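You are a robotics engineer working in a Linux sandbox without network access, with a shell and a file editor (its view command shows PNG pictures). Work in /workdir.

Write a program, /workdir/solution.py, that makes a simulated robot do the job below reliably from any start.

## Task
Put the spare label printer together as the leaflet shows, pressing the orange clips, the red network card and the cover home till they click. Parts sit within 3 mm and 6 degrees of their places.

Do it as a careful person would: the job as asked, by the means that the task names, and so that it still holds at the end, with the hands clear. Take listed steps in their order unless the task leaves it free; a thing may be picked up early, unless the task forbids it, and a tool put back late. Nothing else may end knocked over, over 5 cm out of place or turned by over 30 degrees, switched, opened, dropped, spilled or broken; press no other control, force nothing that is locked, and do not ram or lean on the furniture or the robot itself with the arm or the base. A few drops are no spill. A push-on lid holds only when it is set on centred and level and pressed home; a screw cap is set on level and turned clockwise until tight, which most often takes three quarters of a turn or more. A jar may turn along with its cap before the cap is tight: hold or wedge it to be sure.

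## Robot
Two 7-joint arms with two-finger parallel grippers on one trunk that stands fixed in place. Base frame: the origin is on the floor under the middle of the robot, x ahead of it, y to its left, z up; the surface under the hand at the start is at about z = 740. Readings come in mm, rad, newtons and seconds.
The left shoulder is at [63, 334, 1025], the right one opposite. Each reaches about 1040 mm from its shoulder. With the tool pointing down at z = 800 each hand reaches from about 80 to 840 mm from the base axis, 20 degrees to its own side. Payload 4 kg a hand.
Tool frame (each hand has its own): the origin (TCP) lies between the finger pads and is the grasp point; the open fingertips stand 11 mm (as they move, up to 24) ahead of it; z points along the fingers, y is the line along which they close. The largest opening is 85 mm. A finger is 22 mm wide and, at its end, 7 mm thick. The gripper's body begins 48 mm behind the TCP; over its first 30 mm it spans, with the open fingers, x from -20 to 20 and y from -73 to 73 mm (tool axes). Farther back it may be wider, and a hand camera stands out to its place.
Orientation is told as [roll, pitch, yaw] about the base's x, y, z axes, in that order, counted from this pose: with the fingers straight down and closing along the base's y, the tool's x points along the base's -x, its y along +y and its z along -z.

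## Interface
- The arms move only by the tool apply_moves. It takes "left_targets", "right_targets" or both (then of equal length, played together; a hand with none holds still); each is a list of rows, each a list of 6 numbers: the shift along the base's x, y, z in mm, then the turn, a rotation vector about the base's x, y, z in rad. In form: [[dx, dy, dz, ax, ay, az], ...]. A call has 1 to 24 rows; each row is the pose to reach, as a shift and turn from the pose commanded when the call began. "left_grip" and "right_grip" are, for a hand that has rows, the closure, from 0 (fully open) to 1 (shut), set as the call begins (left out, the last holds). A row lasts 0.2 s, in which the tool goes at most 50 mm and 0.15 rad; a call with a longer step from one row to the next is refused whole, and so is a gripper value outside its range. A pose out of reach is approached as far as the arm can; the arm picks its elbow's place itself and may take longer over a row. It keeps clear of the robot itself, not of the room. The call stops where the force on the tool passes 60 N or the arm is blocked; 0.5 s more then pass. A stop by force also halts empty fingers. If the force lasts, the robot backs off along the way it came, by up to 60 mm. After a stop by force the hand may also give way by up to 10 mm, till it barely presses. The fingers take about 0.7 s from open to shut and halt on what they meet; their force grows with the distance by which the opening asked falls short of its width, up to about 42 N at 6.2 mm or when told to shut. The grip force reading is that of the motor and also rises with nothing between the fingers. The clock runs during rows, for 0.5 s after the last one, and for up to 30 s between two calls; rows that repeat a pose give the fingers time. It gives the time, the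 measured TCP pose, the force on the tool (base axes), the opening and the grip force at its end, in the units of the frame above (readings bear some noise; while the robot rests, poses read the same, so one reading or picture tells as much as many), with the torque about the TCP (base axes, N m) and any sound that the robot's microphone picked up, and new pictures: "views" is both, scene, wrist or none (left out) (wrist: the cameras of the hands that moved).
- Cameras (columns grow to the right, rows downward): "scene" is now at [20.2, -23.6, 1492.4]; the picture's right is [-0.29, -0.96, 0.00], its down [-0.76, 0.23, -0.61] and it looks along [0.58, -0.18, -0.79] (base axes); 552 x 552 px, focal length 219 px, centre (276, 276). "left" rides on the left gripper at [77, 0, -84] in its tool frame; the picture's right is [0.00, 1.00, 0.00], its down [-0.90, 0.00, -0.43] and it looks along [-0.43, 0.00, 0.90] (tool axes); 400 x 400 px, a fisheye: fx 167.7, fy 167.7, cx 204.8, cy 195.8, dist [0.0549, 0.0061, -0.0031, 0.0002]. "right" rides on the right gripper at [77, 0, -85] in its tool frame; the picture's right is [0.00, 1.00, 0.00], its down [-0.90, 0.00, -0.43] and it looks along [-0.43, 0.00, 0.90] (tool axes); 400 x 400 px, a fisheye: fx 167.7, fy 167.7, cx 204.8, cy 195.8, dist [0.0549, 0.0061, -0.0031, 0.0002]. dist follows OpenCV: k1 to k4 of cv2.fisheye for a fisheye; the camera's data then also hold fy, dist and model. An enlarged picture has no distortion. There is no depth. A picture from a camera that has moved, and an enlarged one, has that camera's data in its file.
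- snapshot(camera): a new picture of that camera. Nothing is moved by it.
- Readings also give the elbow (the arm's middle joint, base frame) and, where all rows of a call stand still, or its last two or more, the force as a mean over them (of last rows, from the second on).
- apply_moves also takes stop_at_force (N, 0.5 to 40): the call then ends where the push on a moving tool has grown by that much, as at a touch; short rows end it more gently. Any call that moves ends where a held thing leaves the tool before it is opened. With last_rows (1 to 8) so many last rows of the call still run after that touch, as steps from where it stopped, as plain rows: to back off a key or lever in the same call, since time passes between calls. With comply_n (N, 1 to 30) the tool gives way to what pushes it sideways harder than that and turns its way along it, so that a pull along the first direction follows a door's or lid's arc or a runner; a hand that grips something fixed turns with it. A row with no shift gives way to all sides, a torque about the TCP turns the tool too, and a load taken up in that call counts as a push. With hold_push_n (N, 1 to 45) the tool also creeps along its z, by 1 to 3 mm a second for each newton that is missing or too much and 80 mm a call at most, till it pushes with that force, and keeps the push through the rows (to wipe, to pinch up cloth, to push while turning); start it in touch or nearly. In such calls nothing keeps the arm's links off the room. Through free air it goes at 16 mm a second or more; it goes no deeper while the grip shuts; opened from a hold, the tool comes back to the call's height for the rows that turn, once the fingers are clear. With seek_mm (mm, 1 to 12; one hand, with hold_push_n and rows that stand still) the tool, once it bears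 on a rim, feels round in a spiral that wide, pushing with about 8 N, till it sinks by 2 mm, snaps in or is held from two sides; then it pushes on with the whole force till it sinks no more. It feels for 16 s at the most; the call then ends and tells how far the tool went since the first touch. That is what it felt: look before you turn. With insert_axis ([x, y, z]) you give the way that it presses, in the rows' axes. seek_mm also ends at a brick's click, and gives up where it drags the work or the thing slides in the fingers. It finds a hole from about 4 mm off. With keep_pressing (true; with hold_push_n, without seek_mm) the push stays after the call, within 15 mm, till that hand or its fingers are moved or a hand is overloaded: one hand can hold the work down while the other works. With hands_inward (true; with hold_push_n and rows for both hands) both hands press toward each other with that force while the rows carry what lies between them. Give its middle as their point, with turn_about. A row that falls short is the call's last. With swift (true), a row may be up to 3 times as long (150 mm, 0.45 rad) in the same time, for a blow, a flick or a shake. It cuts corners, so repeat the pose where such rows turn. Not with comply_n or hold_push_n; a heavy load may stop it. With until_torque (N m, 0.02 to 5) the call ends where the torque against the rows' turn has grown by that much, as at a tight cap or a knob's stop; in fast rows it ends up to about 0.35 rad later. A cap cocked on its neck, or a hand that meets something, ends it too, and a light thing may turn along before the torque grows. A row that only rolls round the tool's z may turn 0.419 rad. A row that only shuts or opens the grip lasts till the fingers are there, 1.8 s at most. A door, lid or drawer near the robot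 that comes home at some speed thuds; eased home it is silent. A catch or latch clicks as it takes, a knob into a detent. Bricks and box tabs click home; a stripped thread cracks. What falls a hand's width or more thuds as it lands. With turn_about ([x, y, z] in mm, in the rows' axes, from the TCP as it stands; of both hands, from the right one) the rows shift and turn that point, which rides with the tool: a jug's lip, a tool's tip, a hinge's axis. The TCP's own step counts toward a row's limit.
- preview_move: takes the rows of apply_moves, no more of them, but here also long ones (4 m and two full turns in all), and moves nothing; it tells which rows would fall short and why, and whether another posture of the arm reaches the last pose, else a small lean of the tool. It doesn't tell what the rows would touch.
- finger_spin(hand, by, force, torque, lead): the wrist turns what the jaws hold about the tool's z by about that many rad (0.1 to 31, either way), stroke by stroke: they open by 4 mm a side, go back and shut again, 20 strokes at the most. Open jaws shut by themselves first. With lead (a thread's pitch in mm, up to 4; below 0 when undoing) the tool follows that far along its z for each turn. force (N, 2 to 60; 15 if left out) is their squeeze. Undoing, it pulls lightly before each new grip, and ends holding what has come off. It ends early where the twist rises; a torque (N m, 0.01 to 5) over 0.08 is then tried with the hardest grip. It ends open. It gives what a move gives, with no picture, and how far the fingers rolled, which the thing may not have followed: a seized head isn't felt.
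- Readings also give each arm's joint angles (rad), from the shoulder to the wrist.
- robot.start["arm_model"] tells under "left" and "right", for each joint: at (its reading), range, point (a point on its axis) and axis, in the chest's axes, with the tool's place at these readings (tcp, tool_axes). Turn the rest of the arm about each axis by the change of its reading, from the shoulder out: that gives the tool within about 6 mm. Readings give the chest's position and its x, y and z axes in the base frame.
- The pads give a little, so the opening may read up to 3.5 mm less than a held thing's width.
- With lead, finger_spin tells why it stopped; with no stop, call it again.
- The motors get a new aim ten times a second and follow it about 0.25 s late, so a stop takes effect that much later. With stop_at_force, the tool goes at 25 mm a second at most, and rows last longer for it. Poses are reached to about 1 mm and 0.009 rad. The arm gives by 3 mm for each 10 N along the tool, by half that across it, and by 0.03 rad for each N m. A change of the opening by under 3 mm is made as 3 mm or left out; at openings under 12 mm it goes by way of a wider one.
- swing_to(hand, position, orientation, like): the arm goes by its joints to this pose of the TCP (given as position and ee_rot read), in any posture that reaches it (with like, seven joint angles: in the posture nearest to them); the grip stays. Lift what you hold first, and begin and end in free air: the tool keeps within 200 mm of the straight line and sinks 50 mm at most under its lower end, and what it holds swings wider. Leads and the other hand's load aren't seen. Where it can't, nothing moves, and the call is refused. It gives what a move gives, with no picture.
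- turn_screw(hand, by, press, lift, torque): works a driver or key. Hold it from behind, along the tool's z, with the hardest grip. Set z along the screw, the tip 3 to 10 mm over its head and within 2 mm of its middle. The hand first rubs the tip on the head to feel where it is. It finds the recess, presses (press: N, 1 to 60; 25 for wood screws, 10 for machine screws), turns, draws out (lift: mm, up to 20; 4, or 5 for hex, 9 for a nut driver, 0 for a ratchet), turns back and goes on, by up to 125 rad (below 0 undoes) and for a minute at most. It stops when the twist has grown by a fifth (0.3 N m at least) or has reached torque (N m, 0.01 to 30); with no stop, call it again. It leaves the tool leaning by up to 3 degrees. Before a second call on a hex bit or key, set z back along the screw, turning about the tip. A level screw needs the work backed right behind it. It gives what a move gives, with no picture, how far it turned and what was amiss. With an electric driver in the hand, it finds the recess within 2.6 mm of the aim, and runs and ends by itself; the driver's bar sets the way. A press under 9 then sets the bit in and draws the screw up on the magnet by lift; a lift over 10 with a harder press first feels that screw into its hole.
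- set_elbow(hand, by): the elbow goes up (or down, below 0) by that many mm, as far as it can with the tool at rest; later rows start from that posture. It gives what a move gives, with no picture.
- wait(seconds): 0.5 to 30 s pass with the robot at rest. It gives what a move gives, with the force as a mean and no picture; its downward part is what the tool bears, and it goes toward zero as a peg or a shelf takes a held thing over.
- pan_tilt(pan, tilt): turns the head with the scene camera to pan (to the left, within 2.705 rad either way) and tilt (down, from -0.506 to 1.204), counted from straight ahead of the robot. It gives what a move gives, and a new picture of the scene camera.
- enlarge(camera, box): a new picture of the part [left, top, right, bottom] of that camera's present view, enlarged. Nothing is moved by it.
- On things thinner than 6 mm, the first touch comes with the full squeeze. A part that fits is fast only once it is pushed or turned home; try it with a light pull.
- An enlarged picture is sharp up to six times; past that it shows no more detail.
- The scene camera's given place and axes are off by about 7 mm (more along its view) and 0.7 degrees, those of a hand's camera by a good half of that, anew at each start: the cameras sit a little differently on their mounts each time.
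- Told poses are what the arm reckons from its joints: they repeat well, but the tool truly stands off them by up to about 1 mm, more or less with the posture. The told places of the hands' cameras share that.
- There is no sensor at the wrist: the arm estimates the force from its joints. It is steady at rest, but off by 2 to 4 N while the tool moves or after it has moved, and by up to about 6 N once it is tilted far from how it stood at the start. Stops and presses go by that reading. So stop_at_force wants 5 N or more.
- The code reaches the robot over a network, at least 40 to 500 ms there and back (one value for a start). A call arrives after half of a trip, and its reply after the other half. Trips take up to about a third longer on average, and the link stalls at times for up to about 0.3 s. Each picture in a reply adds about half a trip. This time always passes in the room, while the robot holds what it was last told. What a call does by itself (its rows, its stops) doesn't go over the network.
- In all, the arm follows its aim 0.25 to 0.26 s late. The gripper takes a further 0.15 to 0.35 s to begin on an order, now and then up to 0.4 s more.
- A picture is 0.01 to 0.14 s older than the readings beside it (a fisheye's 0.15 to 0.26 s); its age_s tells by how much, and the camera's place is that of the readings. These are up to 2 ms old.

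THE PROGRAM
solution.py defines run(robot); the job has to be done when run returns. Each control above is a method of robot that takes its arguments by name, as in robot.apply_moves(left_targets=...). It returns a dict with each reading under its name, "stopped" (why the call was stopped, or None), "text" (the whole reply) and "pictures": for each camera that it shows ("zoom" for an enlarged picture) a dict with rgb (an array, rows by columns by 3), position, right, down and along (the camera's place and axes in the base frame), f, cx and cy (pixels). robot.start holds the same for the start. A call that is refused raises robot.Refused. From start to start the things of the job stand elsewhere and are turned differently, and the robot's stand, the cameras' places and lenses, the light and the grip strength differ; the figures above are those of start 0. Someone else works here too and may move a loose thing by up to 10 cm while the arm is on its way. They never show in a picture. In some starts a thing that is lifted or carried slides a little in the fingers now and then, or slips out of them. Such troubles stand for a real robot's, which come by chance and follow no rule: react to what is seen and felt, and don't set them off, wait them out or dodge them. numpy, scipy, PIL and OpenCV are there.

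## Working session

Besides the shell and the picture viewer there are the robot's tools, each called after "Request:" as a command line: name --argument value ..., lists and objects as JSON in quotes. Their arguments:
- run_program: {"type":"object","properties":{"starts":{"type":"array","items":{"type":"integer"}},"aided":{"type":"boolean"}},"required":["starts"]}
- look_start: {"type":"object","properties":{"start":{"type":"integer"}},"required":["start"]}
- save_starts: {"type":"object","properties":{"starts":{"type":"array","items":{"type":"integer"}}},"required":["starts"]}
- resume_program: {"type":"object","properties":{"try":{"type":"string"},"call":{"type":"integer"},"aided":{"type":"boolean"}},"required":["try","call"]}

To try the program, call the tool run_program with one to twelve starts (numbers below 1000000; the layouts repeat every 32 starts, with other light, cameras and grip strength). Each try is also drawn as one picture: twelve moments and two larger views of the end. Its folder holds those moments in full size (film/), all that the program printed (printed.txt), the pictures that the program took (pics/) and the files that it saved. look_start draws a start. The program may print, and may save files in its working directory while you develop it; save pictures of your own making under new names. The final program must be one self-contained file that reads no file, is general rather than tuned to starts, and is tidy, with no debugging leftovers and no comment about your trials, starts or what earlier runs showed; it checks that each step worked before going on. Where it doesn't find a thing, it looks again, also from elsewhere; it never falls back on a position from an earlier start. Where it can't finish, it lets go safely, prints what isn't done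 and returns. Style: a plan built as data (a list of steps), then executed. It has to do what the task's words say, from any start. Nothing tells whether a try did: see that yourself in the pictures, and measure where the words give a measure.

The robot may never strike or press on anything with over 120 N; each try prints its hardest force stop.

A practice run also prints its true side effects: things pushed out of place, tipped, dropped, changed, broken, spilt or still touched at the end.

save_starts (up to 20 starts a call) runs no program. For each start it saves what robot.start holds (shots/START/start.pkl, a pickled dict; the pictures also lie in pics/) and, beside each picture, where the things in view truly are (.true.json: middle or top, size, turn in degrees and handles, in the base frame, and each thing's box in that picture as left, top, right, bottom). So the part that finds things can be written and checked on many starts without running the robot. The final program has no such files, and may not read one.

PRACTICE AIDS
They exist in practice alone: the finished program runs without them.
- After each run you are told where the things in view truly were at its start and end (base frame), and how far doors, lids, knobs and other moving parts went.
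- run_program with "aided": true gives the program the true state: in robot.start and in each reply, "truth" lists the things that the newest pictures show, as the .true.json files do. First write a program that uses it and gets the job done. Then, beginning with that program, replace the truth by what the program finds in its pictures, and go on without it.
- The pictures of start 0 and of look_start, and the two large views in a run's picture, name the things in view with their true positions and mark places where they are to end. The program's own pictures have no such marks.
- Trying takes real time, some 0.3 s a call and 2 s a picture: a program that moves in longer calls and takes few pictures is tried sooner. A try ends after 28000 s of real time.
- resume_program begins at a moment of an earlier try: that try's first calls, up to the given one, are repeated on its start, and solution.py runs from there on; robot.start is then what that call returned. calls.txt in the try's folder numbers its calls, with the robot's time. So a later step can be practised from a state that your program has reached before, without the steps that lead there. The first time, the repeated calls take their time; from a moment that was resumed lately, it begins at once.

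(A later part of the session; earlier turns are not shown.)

```bash
cd /workdir; ls; wc -l src/*.py dev/*; cat dev/mk.sh; cat dev/note.py; cat dev/drop.py
```

```text
data
dev
pics
runs
shots
solution.py
src
start0
   201 src/a_geom.py
   110 src/b_shapes.py
   201 src/c1_view.py
    82 src/c2_kinds.py
   376 src/c3_sight.py
   153 src/d_arm.py
   204 src/e_plan.py
   236 src/f_cell.py
   285 src/g_work.py
   256 dev/base.pkl
   239 dev/base2.pkl
    36 dev/basefit.py
    56 dev/common.py
    17 dev/det.py
    39 dev/drop.py
    14 dev/e1.py
    34 dev/e2.py
    21 dev/e3.py
    26 dev/e4.py
    32 dev/e5.py
    28 dev/e6.py
    31 dev/e7.py
    23 dev/e8.py
    15 dev/fallplan.py
    28 dev/falls.py
    16 dev/falls.txt
     9 dev/log.py
    11 dev/log.sh
    12 dev/log2.sh
     2 dev/mk.sh
    15 dev/mont.py
    80 dev/note.py
     5 dev/par.sh
    41 dev/partfit.py
    39 dev/plan_test.py
    59 dev/show.py
     4 dev/sub.py
    35 dev/sv.py
   148 dev/tools.py
  3219 total
#!/bin/bash
cd /workdir; cat src/*.py "$@" > solution.py; python3 -c "import ast;ast.parse(open('/workdir/solution.py').read())"


import pickle as _pickle, time as _time, builtins as _builtins
_cases, _metas, _truths = [0], [], []
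def note(what, thing, score, frame, axes=None):
    if thing is None: return print('     ', what)
    ref = thing.frame if axes is None or what.startswith('load') else axes
    R = (ref if axes is None else axes)[:3, :3]
    d = R.T @ (carry(frame, thing.shape.middle) - carry(ref, thing.shape.middle))
    if thing.kind.name == 'roll' or what in ('down',): d = carry(frame, thing.shape.middle) - carry(ref, thing.shape.middle)
    a = np.degrees(R.T @ rotvec(frame[:3, :3] @ ref[:3, :3].T))
    print(f"  {_cases[0]:3d} {what} {thing.kind.name} {score:.2f} d {np.round(d, 1).tolist()} a {np.round(a, 1).tolist()}")


_enlarge0 = Arm.enlarge
def _enlarge(self, frame_box):
    view = _enlarge0(self, frame_box)
    view.serial = len(_metas)
    _metas.append(dict(serial=view.serial, told=view.told, f=view.focal, centre=view.centre, tool=view.tool, opening=self.opening, side=self.side, truth=_truths[-1]))
    return view
Arm.enlarge = _enlarge


def _recorded(name):
    plain = getattr(Bench, name)
    def method(self, *args):
        state = lambda: [(t.kind.name, t.frame.copy(), t.seated and t.seated.label) for t in self.things]
        index = lambda t: self.things.index(t)
        pack = lambda a: ('thing', index(a)) if isinstance(a, Thing) else ('views', [v.serial for v in a]) if isinstance(a, list) else ('plain', a)
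        load = self.arm.load and (index(self.arm.load.thing), self.arm.load.place, self.arm.load.width)
        _cases[0] += 1
        first = len(_metas)
        case = dict(n=_cases[0], fn=name, args=[pack(a) for a in args], before=state(), load=load, mount=self.arm.mount, round=[v.serial for v in self.round_views], error=None)
        try:
            return plain(self, *args)
        except Trouble as e:
            case['error'] = str(e)
            raise
        finally:
            case.update(after=state(), views=_metas[first:], bench=self.arm.bench, mount_after=self.arm.mount)
            if name == 'survey':
                case.update(clutter=self.clutter.astype(np.float32), area=self.area)
                print(f'  {_cases[0]:3d} survey:', [(t.kind.name, np.round(t.middle).astype(int).tolist(), np.round(t.frame[2, :3], 2).tolist()) for t in self.things if t.kind.name in args and not t.seated], len(self.things), len(self.clutter))
            with open('cases.pkl', 'ab') as f: _pickle.dump(case, f)
    setattr(Bench, name, method)
for _name in ('survey', 'sight', 'sight_base', 'sight_load', 'inspect'): _recorded(_name)


class _Spy:
    def __init__(self, robot): self._robot = robot; self.real = 0.0
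    def __getattr__(self, name):
        value = getattr(self._robot, name)
        if name in ('start', 'Refused') or not callable(value): return value
        def call(**k):
            t0 = _time.time(); reply = value(**k); self.real += _time.time() - t0
            if name == 'enlarge': _truths.append(reply.get('truth'))
            elif reply.get('heard') or (reply.get('stopped') and 'stop_at_force' not in k): print('      !', name, reply.get('t'), reply.get('heard'), reply.get('stopped'))
            return reply
        return call


_run0 = run
def run(robot):
    lines, show, spy = [], _builtins.print, _Spy(robot)
    t0 = _time.time()
    with open('log.txt', 'w') as log:
        def tee(*a):
            text = ' '.join(map(str, a))
            log.write(text + '\n'); log.flush()
            if not text.startswith('  ') and ' direct ' not in text and ' via ' not in text and 'on purpose' not in text: lines.append(text[:130])
            if len(lines) > MAX_TROUBLES: lines.append('(cut)'); raise SystemExit
        _builtins.print = tee
        try:
            _run0(spy)
        except SystemExit:
            pass
        finally:
            _builtins.print = show
            print('\n'.join(lines[-8:]), f'[{_time.time() - t0:.0f} s real, {spy.real:.0f} in calls]')
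MAX_TROUBLES = 4


# development only: let go of each part once on its way to the printer
MAX_TROUBLES = 40
DROP_KINDS = None
_dropped, _rng = set(), None
_insert0, _travel0 = Fitter.insert, Bench.travel
def _insert(self, step, move):
    global _rng
    arm = self.right
    _rng = _rng or np.random.default_rng(int(abs(self.bench.base.frame[0, 3]) * 1000) + DROP_SEED)
    if step.label not in _dropped and (DROP_KINDS is None or step.kind in DROP_KINDS):
        _dropped.add(step.label)
        thing = arm.load.thing
        end = shifted(move.goal, (CRUISE + 8 - lowest(thing.shape, move.goal)) * UP) @ inv(arm.load.place)
        way = arm.tool[:3, 3] - end[:3, 3]; way[2] = 0
        back = _rng.uniform(0, 110) if _rng.random() < 0.6 else _rng.uniform(110, max(np.linalg.norm(way), 130))
        spot = shifted(end, unit(way) * back + 6 * UP)
        spot[:3, :3] = rot(_rng.normal(0, 1, 3) * [0.1, 0.1, 0.25] * (0.4 if step.kind == 'cover' else 1)) @ spot[:3, :3]
        self.bench.travel(arm, spot)
        print(f'  DROP {step.label} {back:.0f} mm short')
        d = -unit(way) * 30
        arm.call('apply_moves', right_targets=[[*(d * k), 0, 0, 0] for k in (1, 1.5)], right_grip=float(np.clip(1 - (arm.opening + 10) / 85, 0, 1)))
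        arm.load = None
        arm.set_fingers(0)
        raise Trouble('dropped on purpose')
    return _insert0(self, step, move)
Fitter.insert = _insert
DROP_SEED = 0
ATTEMPTS = 10
_work0 = Fitter.work
def _work(self):
    while self.pending():
        _work0(self)
        if self.pending():
            print('GAVE UP', self.pending()[0].label)
            if not self.bench.base: return
            self.plan = [s for s in self.plan if s is not self.pending()[0]]
Fitter.work = _work
```

```bash
cd /workdir; cat src/a_geom.py src/b_shapes.py src/c1_view.py
```

```text
import copy
import functools
import itertools
from collections import Counter, namedtuple

import cv2
import numpy as np
from scipy import ndimage
from scipy.spatial import cKDTree
from scipy.spatial.transform import Rotation

# ---------------------------------------------------------------------------
# Geometry: poses are 4 x 4 matrices, lengths are in mm
# ---------------------------------------------------------------------------
UP = np.array([0.0, 0.0, 1.0])
HAND_DOWN = np.diag([-1.0, 1.0, -1.0])


def rot(vector):
    return Rotation.from_rotvec(np.array(vector, float)).as_matrix()


def rotvec(matrix):
    return Rotation.from_matrix(matrix).as_rotvec()


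def rot_x(degrees):
    return rot([np.radians(degrees), 0, 0])


def rot_y(degrees):
    return rot([0, np.radians(degrees), 0])


def rot_z(degrees):
    return rot([0, 0, np.radians(degrees)])


def pose(position=(0, 0, 0), rotation=None):
    matrix = np.eye(4)
    matrix[:3, 3] = position
    if rotation is not None:
        matrix[:3, :3] = rotation
    return matrix


def inv(frame):
    return pose(-frame[:3, :3].T @ frame[:3, 3], frame[:3, :3].T)


def carry(frame, points):
    return np.asarray(points, float) @ frame[:3, :3].T + frame[:3, 3]


def shifted(frame, by):
    return pose(frame[:3, 3] + by, frame[:3, :3])


def unit(vectors):
    return vectors / np.maximum(np.linalg.norm(vectors, axis=-1, keepdims=True), 1e-9)


def gap(a, b):
    """The distance (mm) and the angle (degrees) between two poses."""
    return (np.linalg.norm(a[:3, 3] - b[:3, 3]),
            np.degrees(np.linalg.norm(rotvec(a[:3, :3] @ b[:3, :3].T))))


def heading(vector):
    return np.degrees(np.arctan2(vector[1], vector[0]))


def between(a, b, share):
    turn = rot(share * rotvec(b[:3, :3] @ a[:3, :3].T))
    return pose(a[:3, 3] + share * (b[:3, 3] - a[:3, 3]), turn @ a[:3, :3])


# ---------------------------------------------------------------------------
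# Shapes: unions of convex prisms
# ---------------------------------------------------------------------------
class Prism:
    """A convex outline drawn out along one axis; a rounded one has no lengthwise edges."""

    def __init__(self, colour, outline, axis, low, high, rounded=False):
        outline = np.array(outline, float)
        count = len(outline)
        across = [i for i in range(3) if i != axis]
        corners = np.zeros((2, count, 3))
        corners[:, :, across] = outline
        corners[0, :, axis], corners[1, :, axis] = sorted((low, high))
        along = np.eye(3)[axis]
        sides = unit(np.cross(np.roll(corners[0], -1, 0) - corners[0], along))
        sides *= np.sign(sides[0] @ (corners[0, 0] - corners[0].mean(0)))
        self.colour, self.rounded = colour, rounded
        self.corners = corners.reshape(-1, 3)
        self.normals = np.vstack([sides, -along, along])
        self.offsets = (self.normals @ self.corners.T).max(1)
        self.faces = [corners[[0, 0, 1, 1], [i, (i + 1) % count, (i + 1) % count, i]]
                      for i in range(count)] + [corners[0], corners[1]]
        self.edges = []
        for i in range(count):
            j = (i + 1) % count
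            self.edges.append((corners[0, i], corners[0, j], sides[i], -along, False))
            self.edges.append((corners[1, i], corners[1, j], sides[i], along, False))
            self.edges.append((corners[0, j], corners[1, j], sides[i], sides[j], rounded))


def box(colour, x, y, z):
    return Prism(colour, [(x[0], y[0]), (x[1], y[0]), (x[1], y[1]), (x[0], y[1])], 2, *z)


def rod(colour, axis, centre, radius, span, sides=16):
    angles = (np.arange(sides) + 0.5) * 2 * np.pi / sides
    outline = np.c_[np.cos(angles), np.sin(angles)] * radius * (1 + 3.3 / sides ** 2) + centre
    return Prism(colour, outline, axis, *span, rounded=True)


def half(size, middle=0.0):
    return middle - size / 2, middle + size / 2


class Shape:
    """Prisms, with points sampled along their edges and over their surface."""

    def __init__(self, prisms, edge_step=2.0, skin_step=3.0):
        self.prisms = prisms
        self.corners = np.vstack([p.corners for p in prisms])
        self.low, self.high = self.corners.min(0), self.corners.max(0)
        self.middle = (self.low + self.high) / 2
        self.radius = float(np.linalg.norm(self.corners - self.middle, axis=1).max())
        rows = []
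        for index, prism in enumerate(prisms):
            for a, b, first, second, outline_only in prism.edges:
                length = np.linalg.norm(b - a)
                count = max(1, round(length / edge_step)) if length > 0.7 else 0
                for share in (np.arange(count) + 0.5) / max(count, 1):
                    rows.append(np.r_[a + share * (b - a), (b - a) / length, first, second, outline_only, index])
        rows = np.array(rows)
        rows = rows[self.real_edges(rows[:, :3], rows[:, 6:9], rows[:, 9:12], rows[:, 13].astype(int))]
        self.edge_points, self.edge_ways = rows[:, :3], rows[:, 3:6]
        self.edge_normals = rows[:, 6:9], rows[:, 9:12]
        self.outline_only, self.edge_prism = rows[:, 12] > 0, rows[:, 13].astype(int)
        skin = [np.c_[points, np.tile(np.r_[normal, index, area], (len(points), 1))]
                for index, prism in enumerate(prisms)
                for face, normal in zip(prism.faces, prism.normals)
                for points, area in [face_points(face, normal, prism, skin_step)]]
        skin = np.vstack(skin)
        skin = skin[self.distance(skin[:, :3] + 0.02 * skin[:, 3:6]) > 0]
        self.skin, self.skin_normals, self.skin_areas = skin[:, :3], skin[:, 3:6], skin[:, 7]
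        self.skin_colours = np.array([prisms[int(i)].colour for i in skin[:, 6]])

    def real_edges(self, points, first, second, owners):
        """Which edge points are neither buried nor on a flush joint between prisms of one colour."""
        colours = np.array([p.colour for p in self.prisms] + [""])
        probes = []
        for way in (first + second, first - second, second - first):
            spots = points + 0.1 * unit(way)
            inside = np.array([(spots @ p.normals.T - p.offsets).max(1) < 0 for p in self.prisms])
            probes.append(colours[np.where(inside.any(0), inside.argmax(0), -1)])
        out, left, right = (probe != "" for probe in probes)
        flush = ~out & (left != right) & (np.where(left, probes[1], probes[2]) == colours[owners])
        return ~(flush | (out & left & right) | (out & ((first * second).sum(1) > 0.8)))

    def distance(self, points):
        """How far points lie outside (a lower bound; negative inside)."""
        return np.min([(points @ p.normals.T - p.offsets).max(1) for p in self.prisms], axis=0)

    def hides(self, eye, points, slack=0.6):
        """Which of the points the shape hides from the eye."""
        rays = points - eye
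        reach = 1 - slack / np.linalg.norm(rays, axis=1)
        hidden = np.zeros(len(points), bool)
        for prism in self.prisms:
            rate = prism.normals @ rays.T
            rate[np.abs(rate) < 1e-9] = 1e-9
            where = (prism.offsets - 0.02 - prism.normals @ eye)[:, None] / rate
            enter = np.where(rate < 0, where, 0).max(0)
            hidden |= enter < np.minimum(np.where(rate > 0, where, 1).min(0), reach)
        return hidden

    def visible_edges(self, eye):
        rays = eye - self.edge_points
        first, second = ((n * rays).sum(1) > 0 for n in self.edge_normals)
        chosen = np.flatnonzero(np.where(self.outline_only, first != second, first | second))
        return chosen[~self.hides(eye, self.edge_points[chosen])]


def face_points(face, normal, prism, step):
    """A grid of points on one face of a prism, and the area that each stands for."""
    u = unit(face[1] - face[0])
    v = np.cross(normal, u)
    ticks, area = [], 1.0
    for way in (u, v):
        low, high = ((face - face[0]) @ way).min(), ((face - face[0]) @ way).max()
        count = max(1, round((high - low) / step)) if high - low > 0.7 else 0
        ticks.append(low + (np.arange(count) + 0.5) * (high - low) / max(count, 1))
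        area *= (high - low) / max(count, 1)
    points = face[0] + (ticks[0][:, None, None] * u + ticks[1][None, :, None] * v).reshape(-1, 3)
    return points[(points @ prism.normals.T - prism.offsets).max(1) < 1e-3], area


# ---------------------------------------------------------------------------
# The things of the job. Printer axes: x to its right, y to its rear, z up.
# Each part is drawn the way it sits in the printer.
# ---------------------------------------------------------------------------
PRINT = 0.05
FLOOR = 12.0


def mirrored(span, side):
    return tuple(sorted((side * span[0], side * span[1])))


def walls(colour, x, y, z, thickness=3.0):
    inner = (x[0] + thickness, x[1] - thickness)
    return [box(colour, (x[0], inner[0]), y, z), box(colour, (inner[1], x[1]), y, z),
            box(colour, inner, (y[0], y[0] + thickness), z), box(colour, inner, (y[1] - thickness, y[1]), z)]


def base_prisms():
    prisms = [box("grey", half(100), half(140), (0, 3.6)),
              box("grey", half(168), half(208), (3.6, FLOOR)),
              box("grey", half(152), (96, 104), (FLOOR, 43)),
              box("grey", half(160), (96, 99.7), (43, 50.4)),
              box("grey", half(72), (-104, -97.8), (FLOOR, 23.2)),
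              rod("green", 2, (65.1, -92.2), 7.3, (42, 44.5), 20),
              rod("yellow", 0, (-37.6, 31.5), 7, (-65.6, -60.5)),
              box("dark", (-76, -65.6), (-42.7, -30.2), (FLOOR, 37)),
              *walls("dark", half(19.2, -62), half(43.2, 50), (FLOOR, 29.2)),
              *walls("dark", half(25.3, 62), half(57.3, 50), (FLOOR, 35.2))]
    for side in (-1, 1):
        fork = half(13.9, 46 * side)
        prisms += [box("grey", mirrored((76, 84), side), (-79.3, 104), (FLOOR, 43)),
                   box("grey", mirrored((76, 80), side), (-75.5, 96), (43, 50.4)),
                   box("grey", mirrored((44.8, 84), side), (-104, -79.3), (FLOOR, 42)),
                   box("grey", mirrored((36, 44.8), side), (-104, -97.6), (FLOOR, 29.2)),
                   box("grey", mirrored((36, 44.8), side), (-86.3, -79.3), (FLOOR, 29.2)),
                   box("dark", fork, (-65, -57.55), (FLOOR, 44.3)),
                   box("dark", fork, (-57.55, -50.7), (FLOOR, 28.5)),
                   box("dark", fork, (-50.7, -43.2), (FLOOR, 44.3)),
                   rod("dark", 2, (33 * side, -20), 5.8, (FLOOR, 40), 12),
                   rod("steel", 2, (33 * side, -20), 2.45, (40, 54), 8),
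                   rod("dark", 0, (50 + 22 * side, 25.8), 4.8, half(49.6), 12),
                   *walls("dark", half(23.2, 36.5 * side), half(67.3, 50), (FLOOR, 20.2))]
    return prisms


BASE = Shape(base_prisms(), 3.0, 6.0)
BOARD = Shape([box("wood", half(160), half(250), (0, 7))]
              + [box("wood", half(50), half(4.5, y), (7, 12)) for y in (-110, -90)]
              + [box("wood", half(60), half(6, y), (7, 12)) for y in (57, 93)], 5.0, 8.0)
LEAFLET = Shape([Prism("sheet", [(-96.5, 0), (53, 265), (96.5, 0)], 0, -210, 210)], 8.0, 14.0)
ROLLER = Shape([rod("dark", 0, (0, 0), 7.9, half(71.2)), rod("grey", 0, (0, 0), 8.7, (-65.2, -60.1)),
                rod("steel", 0, (0, 0), 2.95, (-60.1, -35.6), 10), rod("steel", 0, (0, 0), 2.95, (35.6, 59.5), 10)],
               1.5, 2.5)
CLIP = Shape([Prism("orange", [(-14.6, 6.8), (14.6, 6.8), (14.6, 15.7), (14.25, 16.55), (13.4, 16.9), (-13.4, 16.9),
                               (-14.25, 16.55), (-14.6, 15.7)], 0, *half(19.9), rounded=True),
              *walls("skirt", half(20.2), half(29.2), (0, 6.8), 2.45)], 1.0, 2.5)
HEAD = Shape([box("steel", half(82), (9.4, 25), (0, 5.8)), box("steel", half(60), (-25, 9.4), (0, 5.8)),
              box("green", half(43.8), half(15.8, 5), (5.8, 21.4)),
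              box("pine", half(56), (-22, -10.1), (5.8, 5.8 + PRINT))]
             + [rod("bore", 2, (x, 17.05), 3.1, (-PRINT, 5.8 + PRINT), 12) for x in (-33.1, 33.1)], 1.5, 3.0)
BAR = Shape([box("dark", half(0.5), half(0.5), (0, 0.6)), box("dark", half(87.8), half(9.9), (0.6, 22.4)),
             Prism("steel", [(-4.95, 22.4), (4.95, 22.4), (4.95, 26.5), (3.3, 28), (-3.3, 28), (-4.95, 26.5)], 0,
                   *half(86))], 1.5, 3.0)
ROLL = Shape([rod("paper", 0, (0, 0), 29, half(52), 32), rod("bore", 0, (0, 0), 13.4, half(52 + 2 * PRINT))], 2.0, 4.0)
GUIDE = Shape([box("blue", (-8, 8), half(60), (0, 12)),
               Prism("blue", [(-30, 12), (30, 12), (30, 42), (18, 54), (-18, 54), (-30, 42)], 0, -8, -2)], 1.5, 3.0)
CARD = Shape([box("red", half(12), half(36), (0, 51.7)), box("yellow", half(12 + 2 * PRINT), half(28), (0.8, 8.8))],
             1.2, 2.5)
BATTERY = Shape([box(colour, half(18), half(50), z) for colour, z in
                 (("dark", (0, 39.8)), ("yellow", (39.8, 50)), ("dark", (50, 55.2)))], 1.5, 3.0)
COVER = Shape([box("teal", half(167.4), half(182.4), (0, 45.5)), box("teal", half(54.2), half(15.4), (45.5, 62.2))]
              + [box("pane", half(99.8), half(44.8, y), (45.5, 45.5 + PRINT)) for y in (-50, 50)], 3.0, 7.0)


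def fingertip(opening):
    """How far the fingertips stand ahead of the TCP."""
    return 11 + 0.94 * (np.sqrt(57.15 ** 2 - (opening / 2 - 4.9) ** 2) - 43.04)


def link(a, b, width, depth):
    a, b = np.array(a, float), np.array(b, float)
    along = unit(b - a) * width / 2
    side = along[::-1] * [1, -1]
    return Prism("hand", [a - along + side, b + along + side, b + along - side, a - along - side], 0, *half(depth))


HAND_BODY = [Prism("hand", [(-20, -47), (20, -47), (43, -80), (38, -97), (-38, -97), (-43, -80)], 0, -19, 19),
             rod("hand", 2, (0, 0), 39, (-150, -95), 10), rod("hand", 2, (0, 0), 47, (-340, -150), 10),
             box("hand", (-55, -30), half(34), (-126, -84)), box("hand", (40, 84), half(92), (-180, -126))]
HAND_CAMERA = box("hand", (40, 101), half(28), (-126, -81))


@functools.lru_cache(maxsize=None)
def hand_shape(opening, with_camera=True):
    inner, tip = opening / 2, fingertip(opening)
    prisms = HAND_BODY + [HAND_CAMERA] * with_camera
    for side in (-1, 1):
        flip = np.array([side, 1])
        back = [(inner + 7.5, tip - 6), (inner + 11, tip - 6), (inner + 13.7, tip - 13),
                (inner + 13.7, tip - 40), (inner + 7.5, tip - 40)]
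        knuckle = [(inner + 1, tip - 37.5), (inner + 14, tip - 37.5), (inner + 33, tip - 45),
                   (inner + 33, tip - 56), (inner + 1, tip - 52)]
        prisms += [box("hand", half(22), mirrored((inner, inner + 7.5), side), (tip - 37.5, tip)),
                   Prism("hand", back * flip, 0, *half(15)), Prism("hand", knuckle * flip, 0, *half(28)),
                   link(flip * (inner + 26, tip - 52), flip * (63, -70 - opening / 4), 14, 15),
                   link(flip * (inner + 7.5, tip - 46), flip * (13, -85), 13, 38)]
    return Shape(prisms, 4.0, 7.0)


# ---------------------------------------------------------------------------
# Pictures, and fitting shapes to the edges in them
# ---------------------------------------------------------------------------
class View:
    """A picture with its camera; mount is the camera's true pose seen from its told pose."""

    def __init__(self, picture, mount=None):
        self.rgb = picture["rgb"]
        axes = np.array([picture["right"], picture["down"], picture["along"]], float).T
        self.told = pose(picture["position"], Rotation.from_matrix(axes).as_matrix())
        self.mount = np.eye(4) if mount is None else mount
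        self.focal = picture["f"]
        self.centre = np.array([picture["cx"], picture["cy"]]) - 0.5
        self.bend = picture["dist"] if picture.get("model") == "fisheye" else None
        self.tones = cv2.GaussianBlur(np.log(self.rgb.astype(np.float32) + 20), (0, 0), 0.7)
        self.logs = np.log(cv2.GaussianBlur(self.rgb.astype(np.float32), (0, 0), 1.0) + 4)
        self.screens, self.bench, self.shares, self.weight, self.sums = [], None, None, 1.0, {}

    def coloured(self, names):
        """For each pixel, the chance that it has one of these colours."""
        if names not in self.sums:
            self.shares = self.shares or colour_shares(self.logs - self.bench.astype(np.float32))
            self.sums = dict(list(self.sums.items())[-3:])
            self.sums[names] = self.weight * sum(self.shares[name].astype(np.float32) for name in names)
        return self.sums[names]

    @property
    def frame(self):
        return self.told @ self.mount

    @property
    def eye(self):
        return self.frame[:3, 3]

    def pixels(self, local):
        if self.bend is None:
            return self.centre + self.focal * local[..., :2] / np.maximum(local[..., 2:], 1.0)
        off = np.linalg.norm(local[..., :2], axis=-1, keepdims=True) + 1e-9
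        angle = np.arctan2(off, local[..., 2:])
        bent = angle * (1 + sum(k * angle ** (2 * i + 2) for i, k in enumerate(self.bend)))
        return self.centre + self.focal * bent * local[..., :2] / off

    def project(self, points):
        return self.pixels(carry(inv(self.frame), points))

    def rays(self, pixels):
        flat = (np.asarray(pixels, float) - self.centre) / self.focal
        if self.bend is not None:
            bent = np.linalg.norm(flat, axis=-1, keepdims=True) + 1e-9
            angle = bent
            for _ in range(6):
                angle = bent / (1 + sum(k * angle ** (2 * i + 2) for i, k in enumerate(self.bend)))
            flat = flat / bent * np.tan(np.minimum(angle, 1.5))
        return unit(np.concatenate([flat, np.ones_like(flat[..., :1])], -1)) @ self.frame[:3, :3].T

    def ground(self, pixels, height):
        rays = self.rays(pixels)
        return self.eye + rays * (height - self.eye[2]) / np.minimum(rays[..., 2:], -1e-3)

    def shows(self, pixels, margin=2):
        return np.all((pixels >= margin) & (pixels <= np.array(self.rgb.shape[1::-1]) - 1 - margin), axis=-1)

    def screened(self, points, screens=()):
        """Which of the points lie behind the view's own screens, or the given (shape, pose) pairs."""
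        hidden = np.zeros(len(points), bool)
        for shape, frame in (*self.screens, *screens):
            back = inv(frame)
            hidden |= shape.hides(carry(back, self.eye), carry(back, points))
        return hidden


def sample(image, pixels):
    flat = pixels.reshape(len(pixels), -1, 2).astype(np.float32)
    values = cv2.remap(image, flat[..., 0], flat[..., 1], cv2.INTER_LINEAR, borderMode=cv2.BORDER_REPLICATE)
    return values.reshape(pixels.shape[:-1] + image.shape[2:])


class Trace:
    """The visible edge points of a shape in one view, and the picture's edges near each."""

    def __init__(self, view, shape, frame, reach, screens=()):
        chosen = shape.visible_edges(carry(inv(frame), view.eye))
        world = carry(frame, shape.edge_points[chosen])
        pixels = view.project(world)
        keep = view.shows(pixels, 4)
        keep[keep] = ~view.screened(world[keep], screens)
        chosen, world, pixels = chosen[keep], world[keep], pixels[keep]
        ways = view.project(world + 0.5 * shape.edge_ways[chosen] @ frame[:3, :3].T) - pixels
        self.view, self.chosen, self.points, self.pixels = view, chosen, shape.edge_points[chosen], pixels
        self.normals = unit(ways)[:, ::-1] * [1, -1]
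        self.scale = 1 / np.linalg.norm(
            np.cross(view.rays(pixels + self.normals), world - view.eye), axis=1)
        self.peaks, self.strengths = np.zeros((2, len(chosen), 4))
        if len(chosen):
            self.find_peaks(unit(ways), int(np.clip(reach * np.median(self.scale), 3, 40)) + 2)

    def find_peaks(self, ways, span):
        steps = np.arange(-span, span + 1.0)
        line = self.pixels[:, None] + steps[None, :, None] * self.normals[:, None]
        profile = sum(sample(self.view.tones, line + k * ways[:, None]) for k in (-2, -1, 0, 1, 2)) / 5
        slope = np.linalg.norm(profile[:, 2:] - profile[:, :-2], axis=2)
        before, here, after = slope[:, :-2], slope[:, 1:-1], slope[:, 2:]
        height = np.where((here > before) & (here >= after) & self.view.shows(line[:, 2:-2]), here, 0)
        place = steps[2:-2] + 0.5 * (before - after) / np.minimum(before - 2 * here + after, -1e-6)
        best = np.argsort(-height, axis=1)[:, :4]
        self.peaks = np.take_along_axis(place, best, 1)
        height = np.take_along_axis(height, best, 1)
        self.strengths = np.clip((height - 0.04) / 0.25, 0, 1)

    def offsets(self, frame, mount=None):
        """How far (pixels) each point has moved along its normal, with the shape at this pose."""
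        camera = self.view.frame if mount is None else self.view.told @ mount
        moved = self.view.pixels(carry(inv(camera) @ frame, self.points))
        return ((moved - self.pixels) * self.normals).sum(1)

    def pull(self, offsets, width):
        """Each point's miss (mm) from its likeliest edge, and the trust in that edge."""
        miss = (self.peaks - offsets[:, None]) / self.scale[:, None]
        spread = np.maximum(width, 0.7 / self.scale)[:, None]
        trust = self.strengths * np.exp(-0.5 * (miss / spread) ** 2)
        best = trust.argmax(1)[:, None]
        return np.take_along_axis(miss, best, 1)[:, 0], np.take_along_axis(trust, best, 1)[:, 0]


def settle(measure, count, prior, widths):
    """Robust least squares over count numbers that start at zero.

    measure(values) gives the offsets of each trace; prior holds the numbers' expected spread.
    Returns the numbers, and the share of the edge points that found their edge.
    """
    values = np.zeros(count)
    support = 0.0
    for width in widths:
        traces = measure(values, width)
        if not sum(len(t.points) for t, _ in traces):
            return values, 0.0
        start = values.copy()
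        base = [offsets(start) for _, offsets in traces]
        slopes = [np.stack([(offsets(start + 1e-2 * step) - zero) / (1e-2 * t.scale) for step in np.eye(count)], 1)
                  for (t, offsets), zero in zip(traces, base)]
        for _ in range(6):
            matrix, vector = np.diag(1 / prior ** 2), -values / prior ** 2
            trusts = []
            for (trace, _), zero, slope in zip(traces, base, slopes):
                miss, trust = trace.pull(zero + trace.scale * (slope @ (values - start)), width)
                weight = trust / max(width, 0.5) ** 2 / 4
                matrix += slope.T @ (weight[:, None] * slope)
                vector += slope.T @ (weight * miss)
                trusts.append(trust)
            values += np.linalg.solve(matrix, vector)
        support = sum(map(np.sum, trusts)) / (sum(map(len, trusts)) + 8)
    return values, support


def nudged(frame, pivot, values, axes=np.eye(3)):
    """The pose shifted by values[:3] (mm) and turned by values[3:] (degrees) about the pivot."""
    return pose(pivot + axes @ values[:3], rot(axes @ np.radians(values[3:6]))) @ shifted(frame, -pivot)


# How far off (mm) edges are looked for in the rounds of a fit, and how freely a pose may move (mm, degrees)
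FINE = (1.0, 0.5, 0.4, 0.4)
MEDIUM = (2.0, *FINE)
COARSE = (5.0, 3.0, *MEDIUM)
ON_BENCH = np.array([8, 8, 0.01, 0.01, 0.01, 10])
ANY_WAY = np.array([8, 8, 8, 10, 10, 10.0])


def fit(views, shape, frame, freedom=ON_BENCH, widths=(2.0, 1.0, 0.5, 0.4), screens=(), axes=np.eye(3), pivot=None):
    """Refine a shape's pose on the edges in the views; gives the pose and its support (0 to 1).

    freedom holds how far it may be expected to shift along and turn about the axes, at the pivot.
    """
    placed = functools.partial(nudged, frame, carry(frame, shape.middle) if pivot is None else pivot, axes=axes)

    def measure(values, width):
        traces = [Trace(v, shape, placed(values), 2.5 * width, screens) for v in views]
        return [(t, lambda x, t=t: t.offsets(placed(x))) for t in traces]

    values, support = settle(measure, 6, np.asarray(freedom, float), widths)
    return placed(values), support


def fit_mount(views, shape, frame, mount, widths, screens=()):
    """Refine both a shape's pose on the bench and the camera's mount, from views taken all round it."""
    pivot = carry(frame, shape.middle)

    def remounted(values):
        return mount @ pose(values[6:9], rot(np.radians(values[9:])))

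    def measure(values, width):
        for view in views:
            view.mount = remounted(values)
        traces = [Trace(v, shape, nudged(frame, pivot, values), 2.5 * width, screens) for v in views]
        return [(t, lambda x, t=t: t.offsets(nudged(frame, pivot, x), remounted(x))) for t in traces]

    values, support = settle(measure, 12, np.r_[ON_BENCH, 4, 4, 8, 0.6, 0.6, 0.6], widths)
    for view in views:
        view.mount = remounted(values)
    return nudged(frame, pivot, values), remounted(values), support
```

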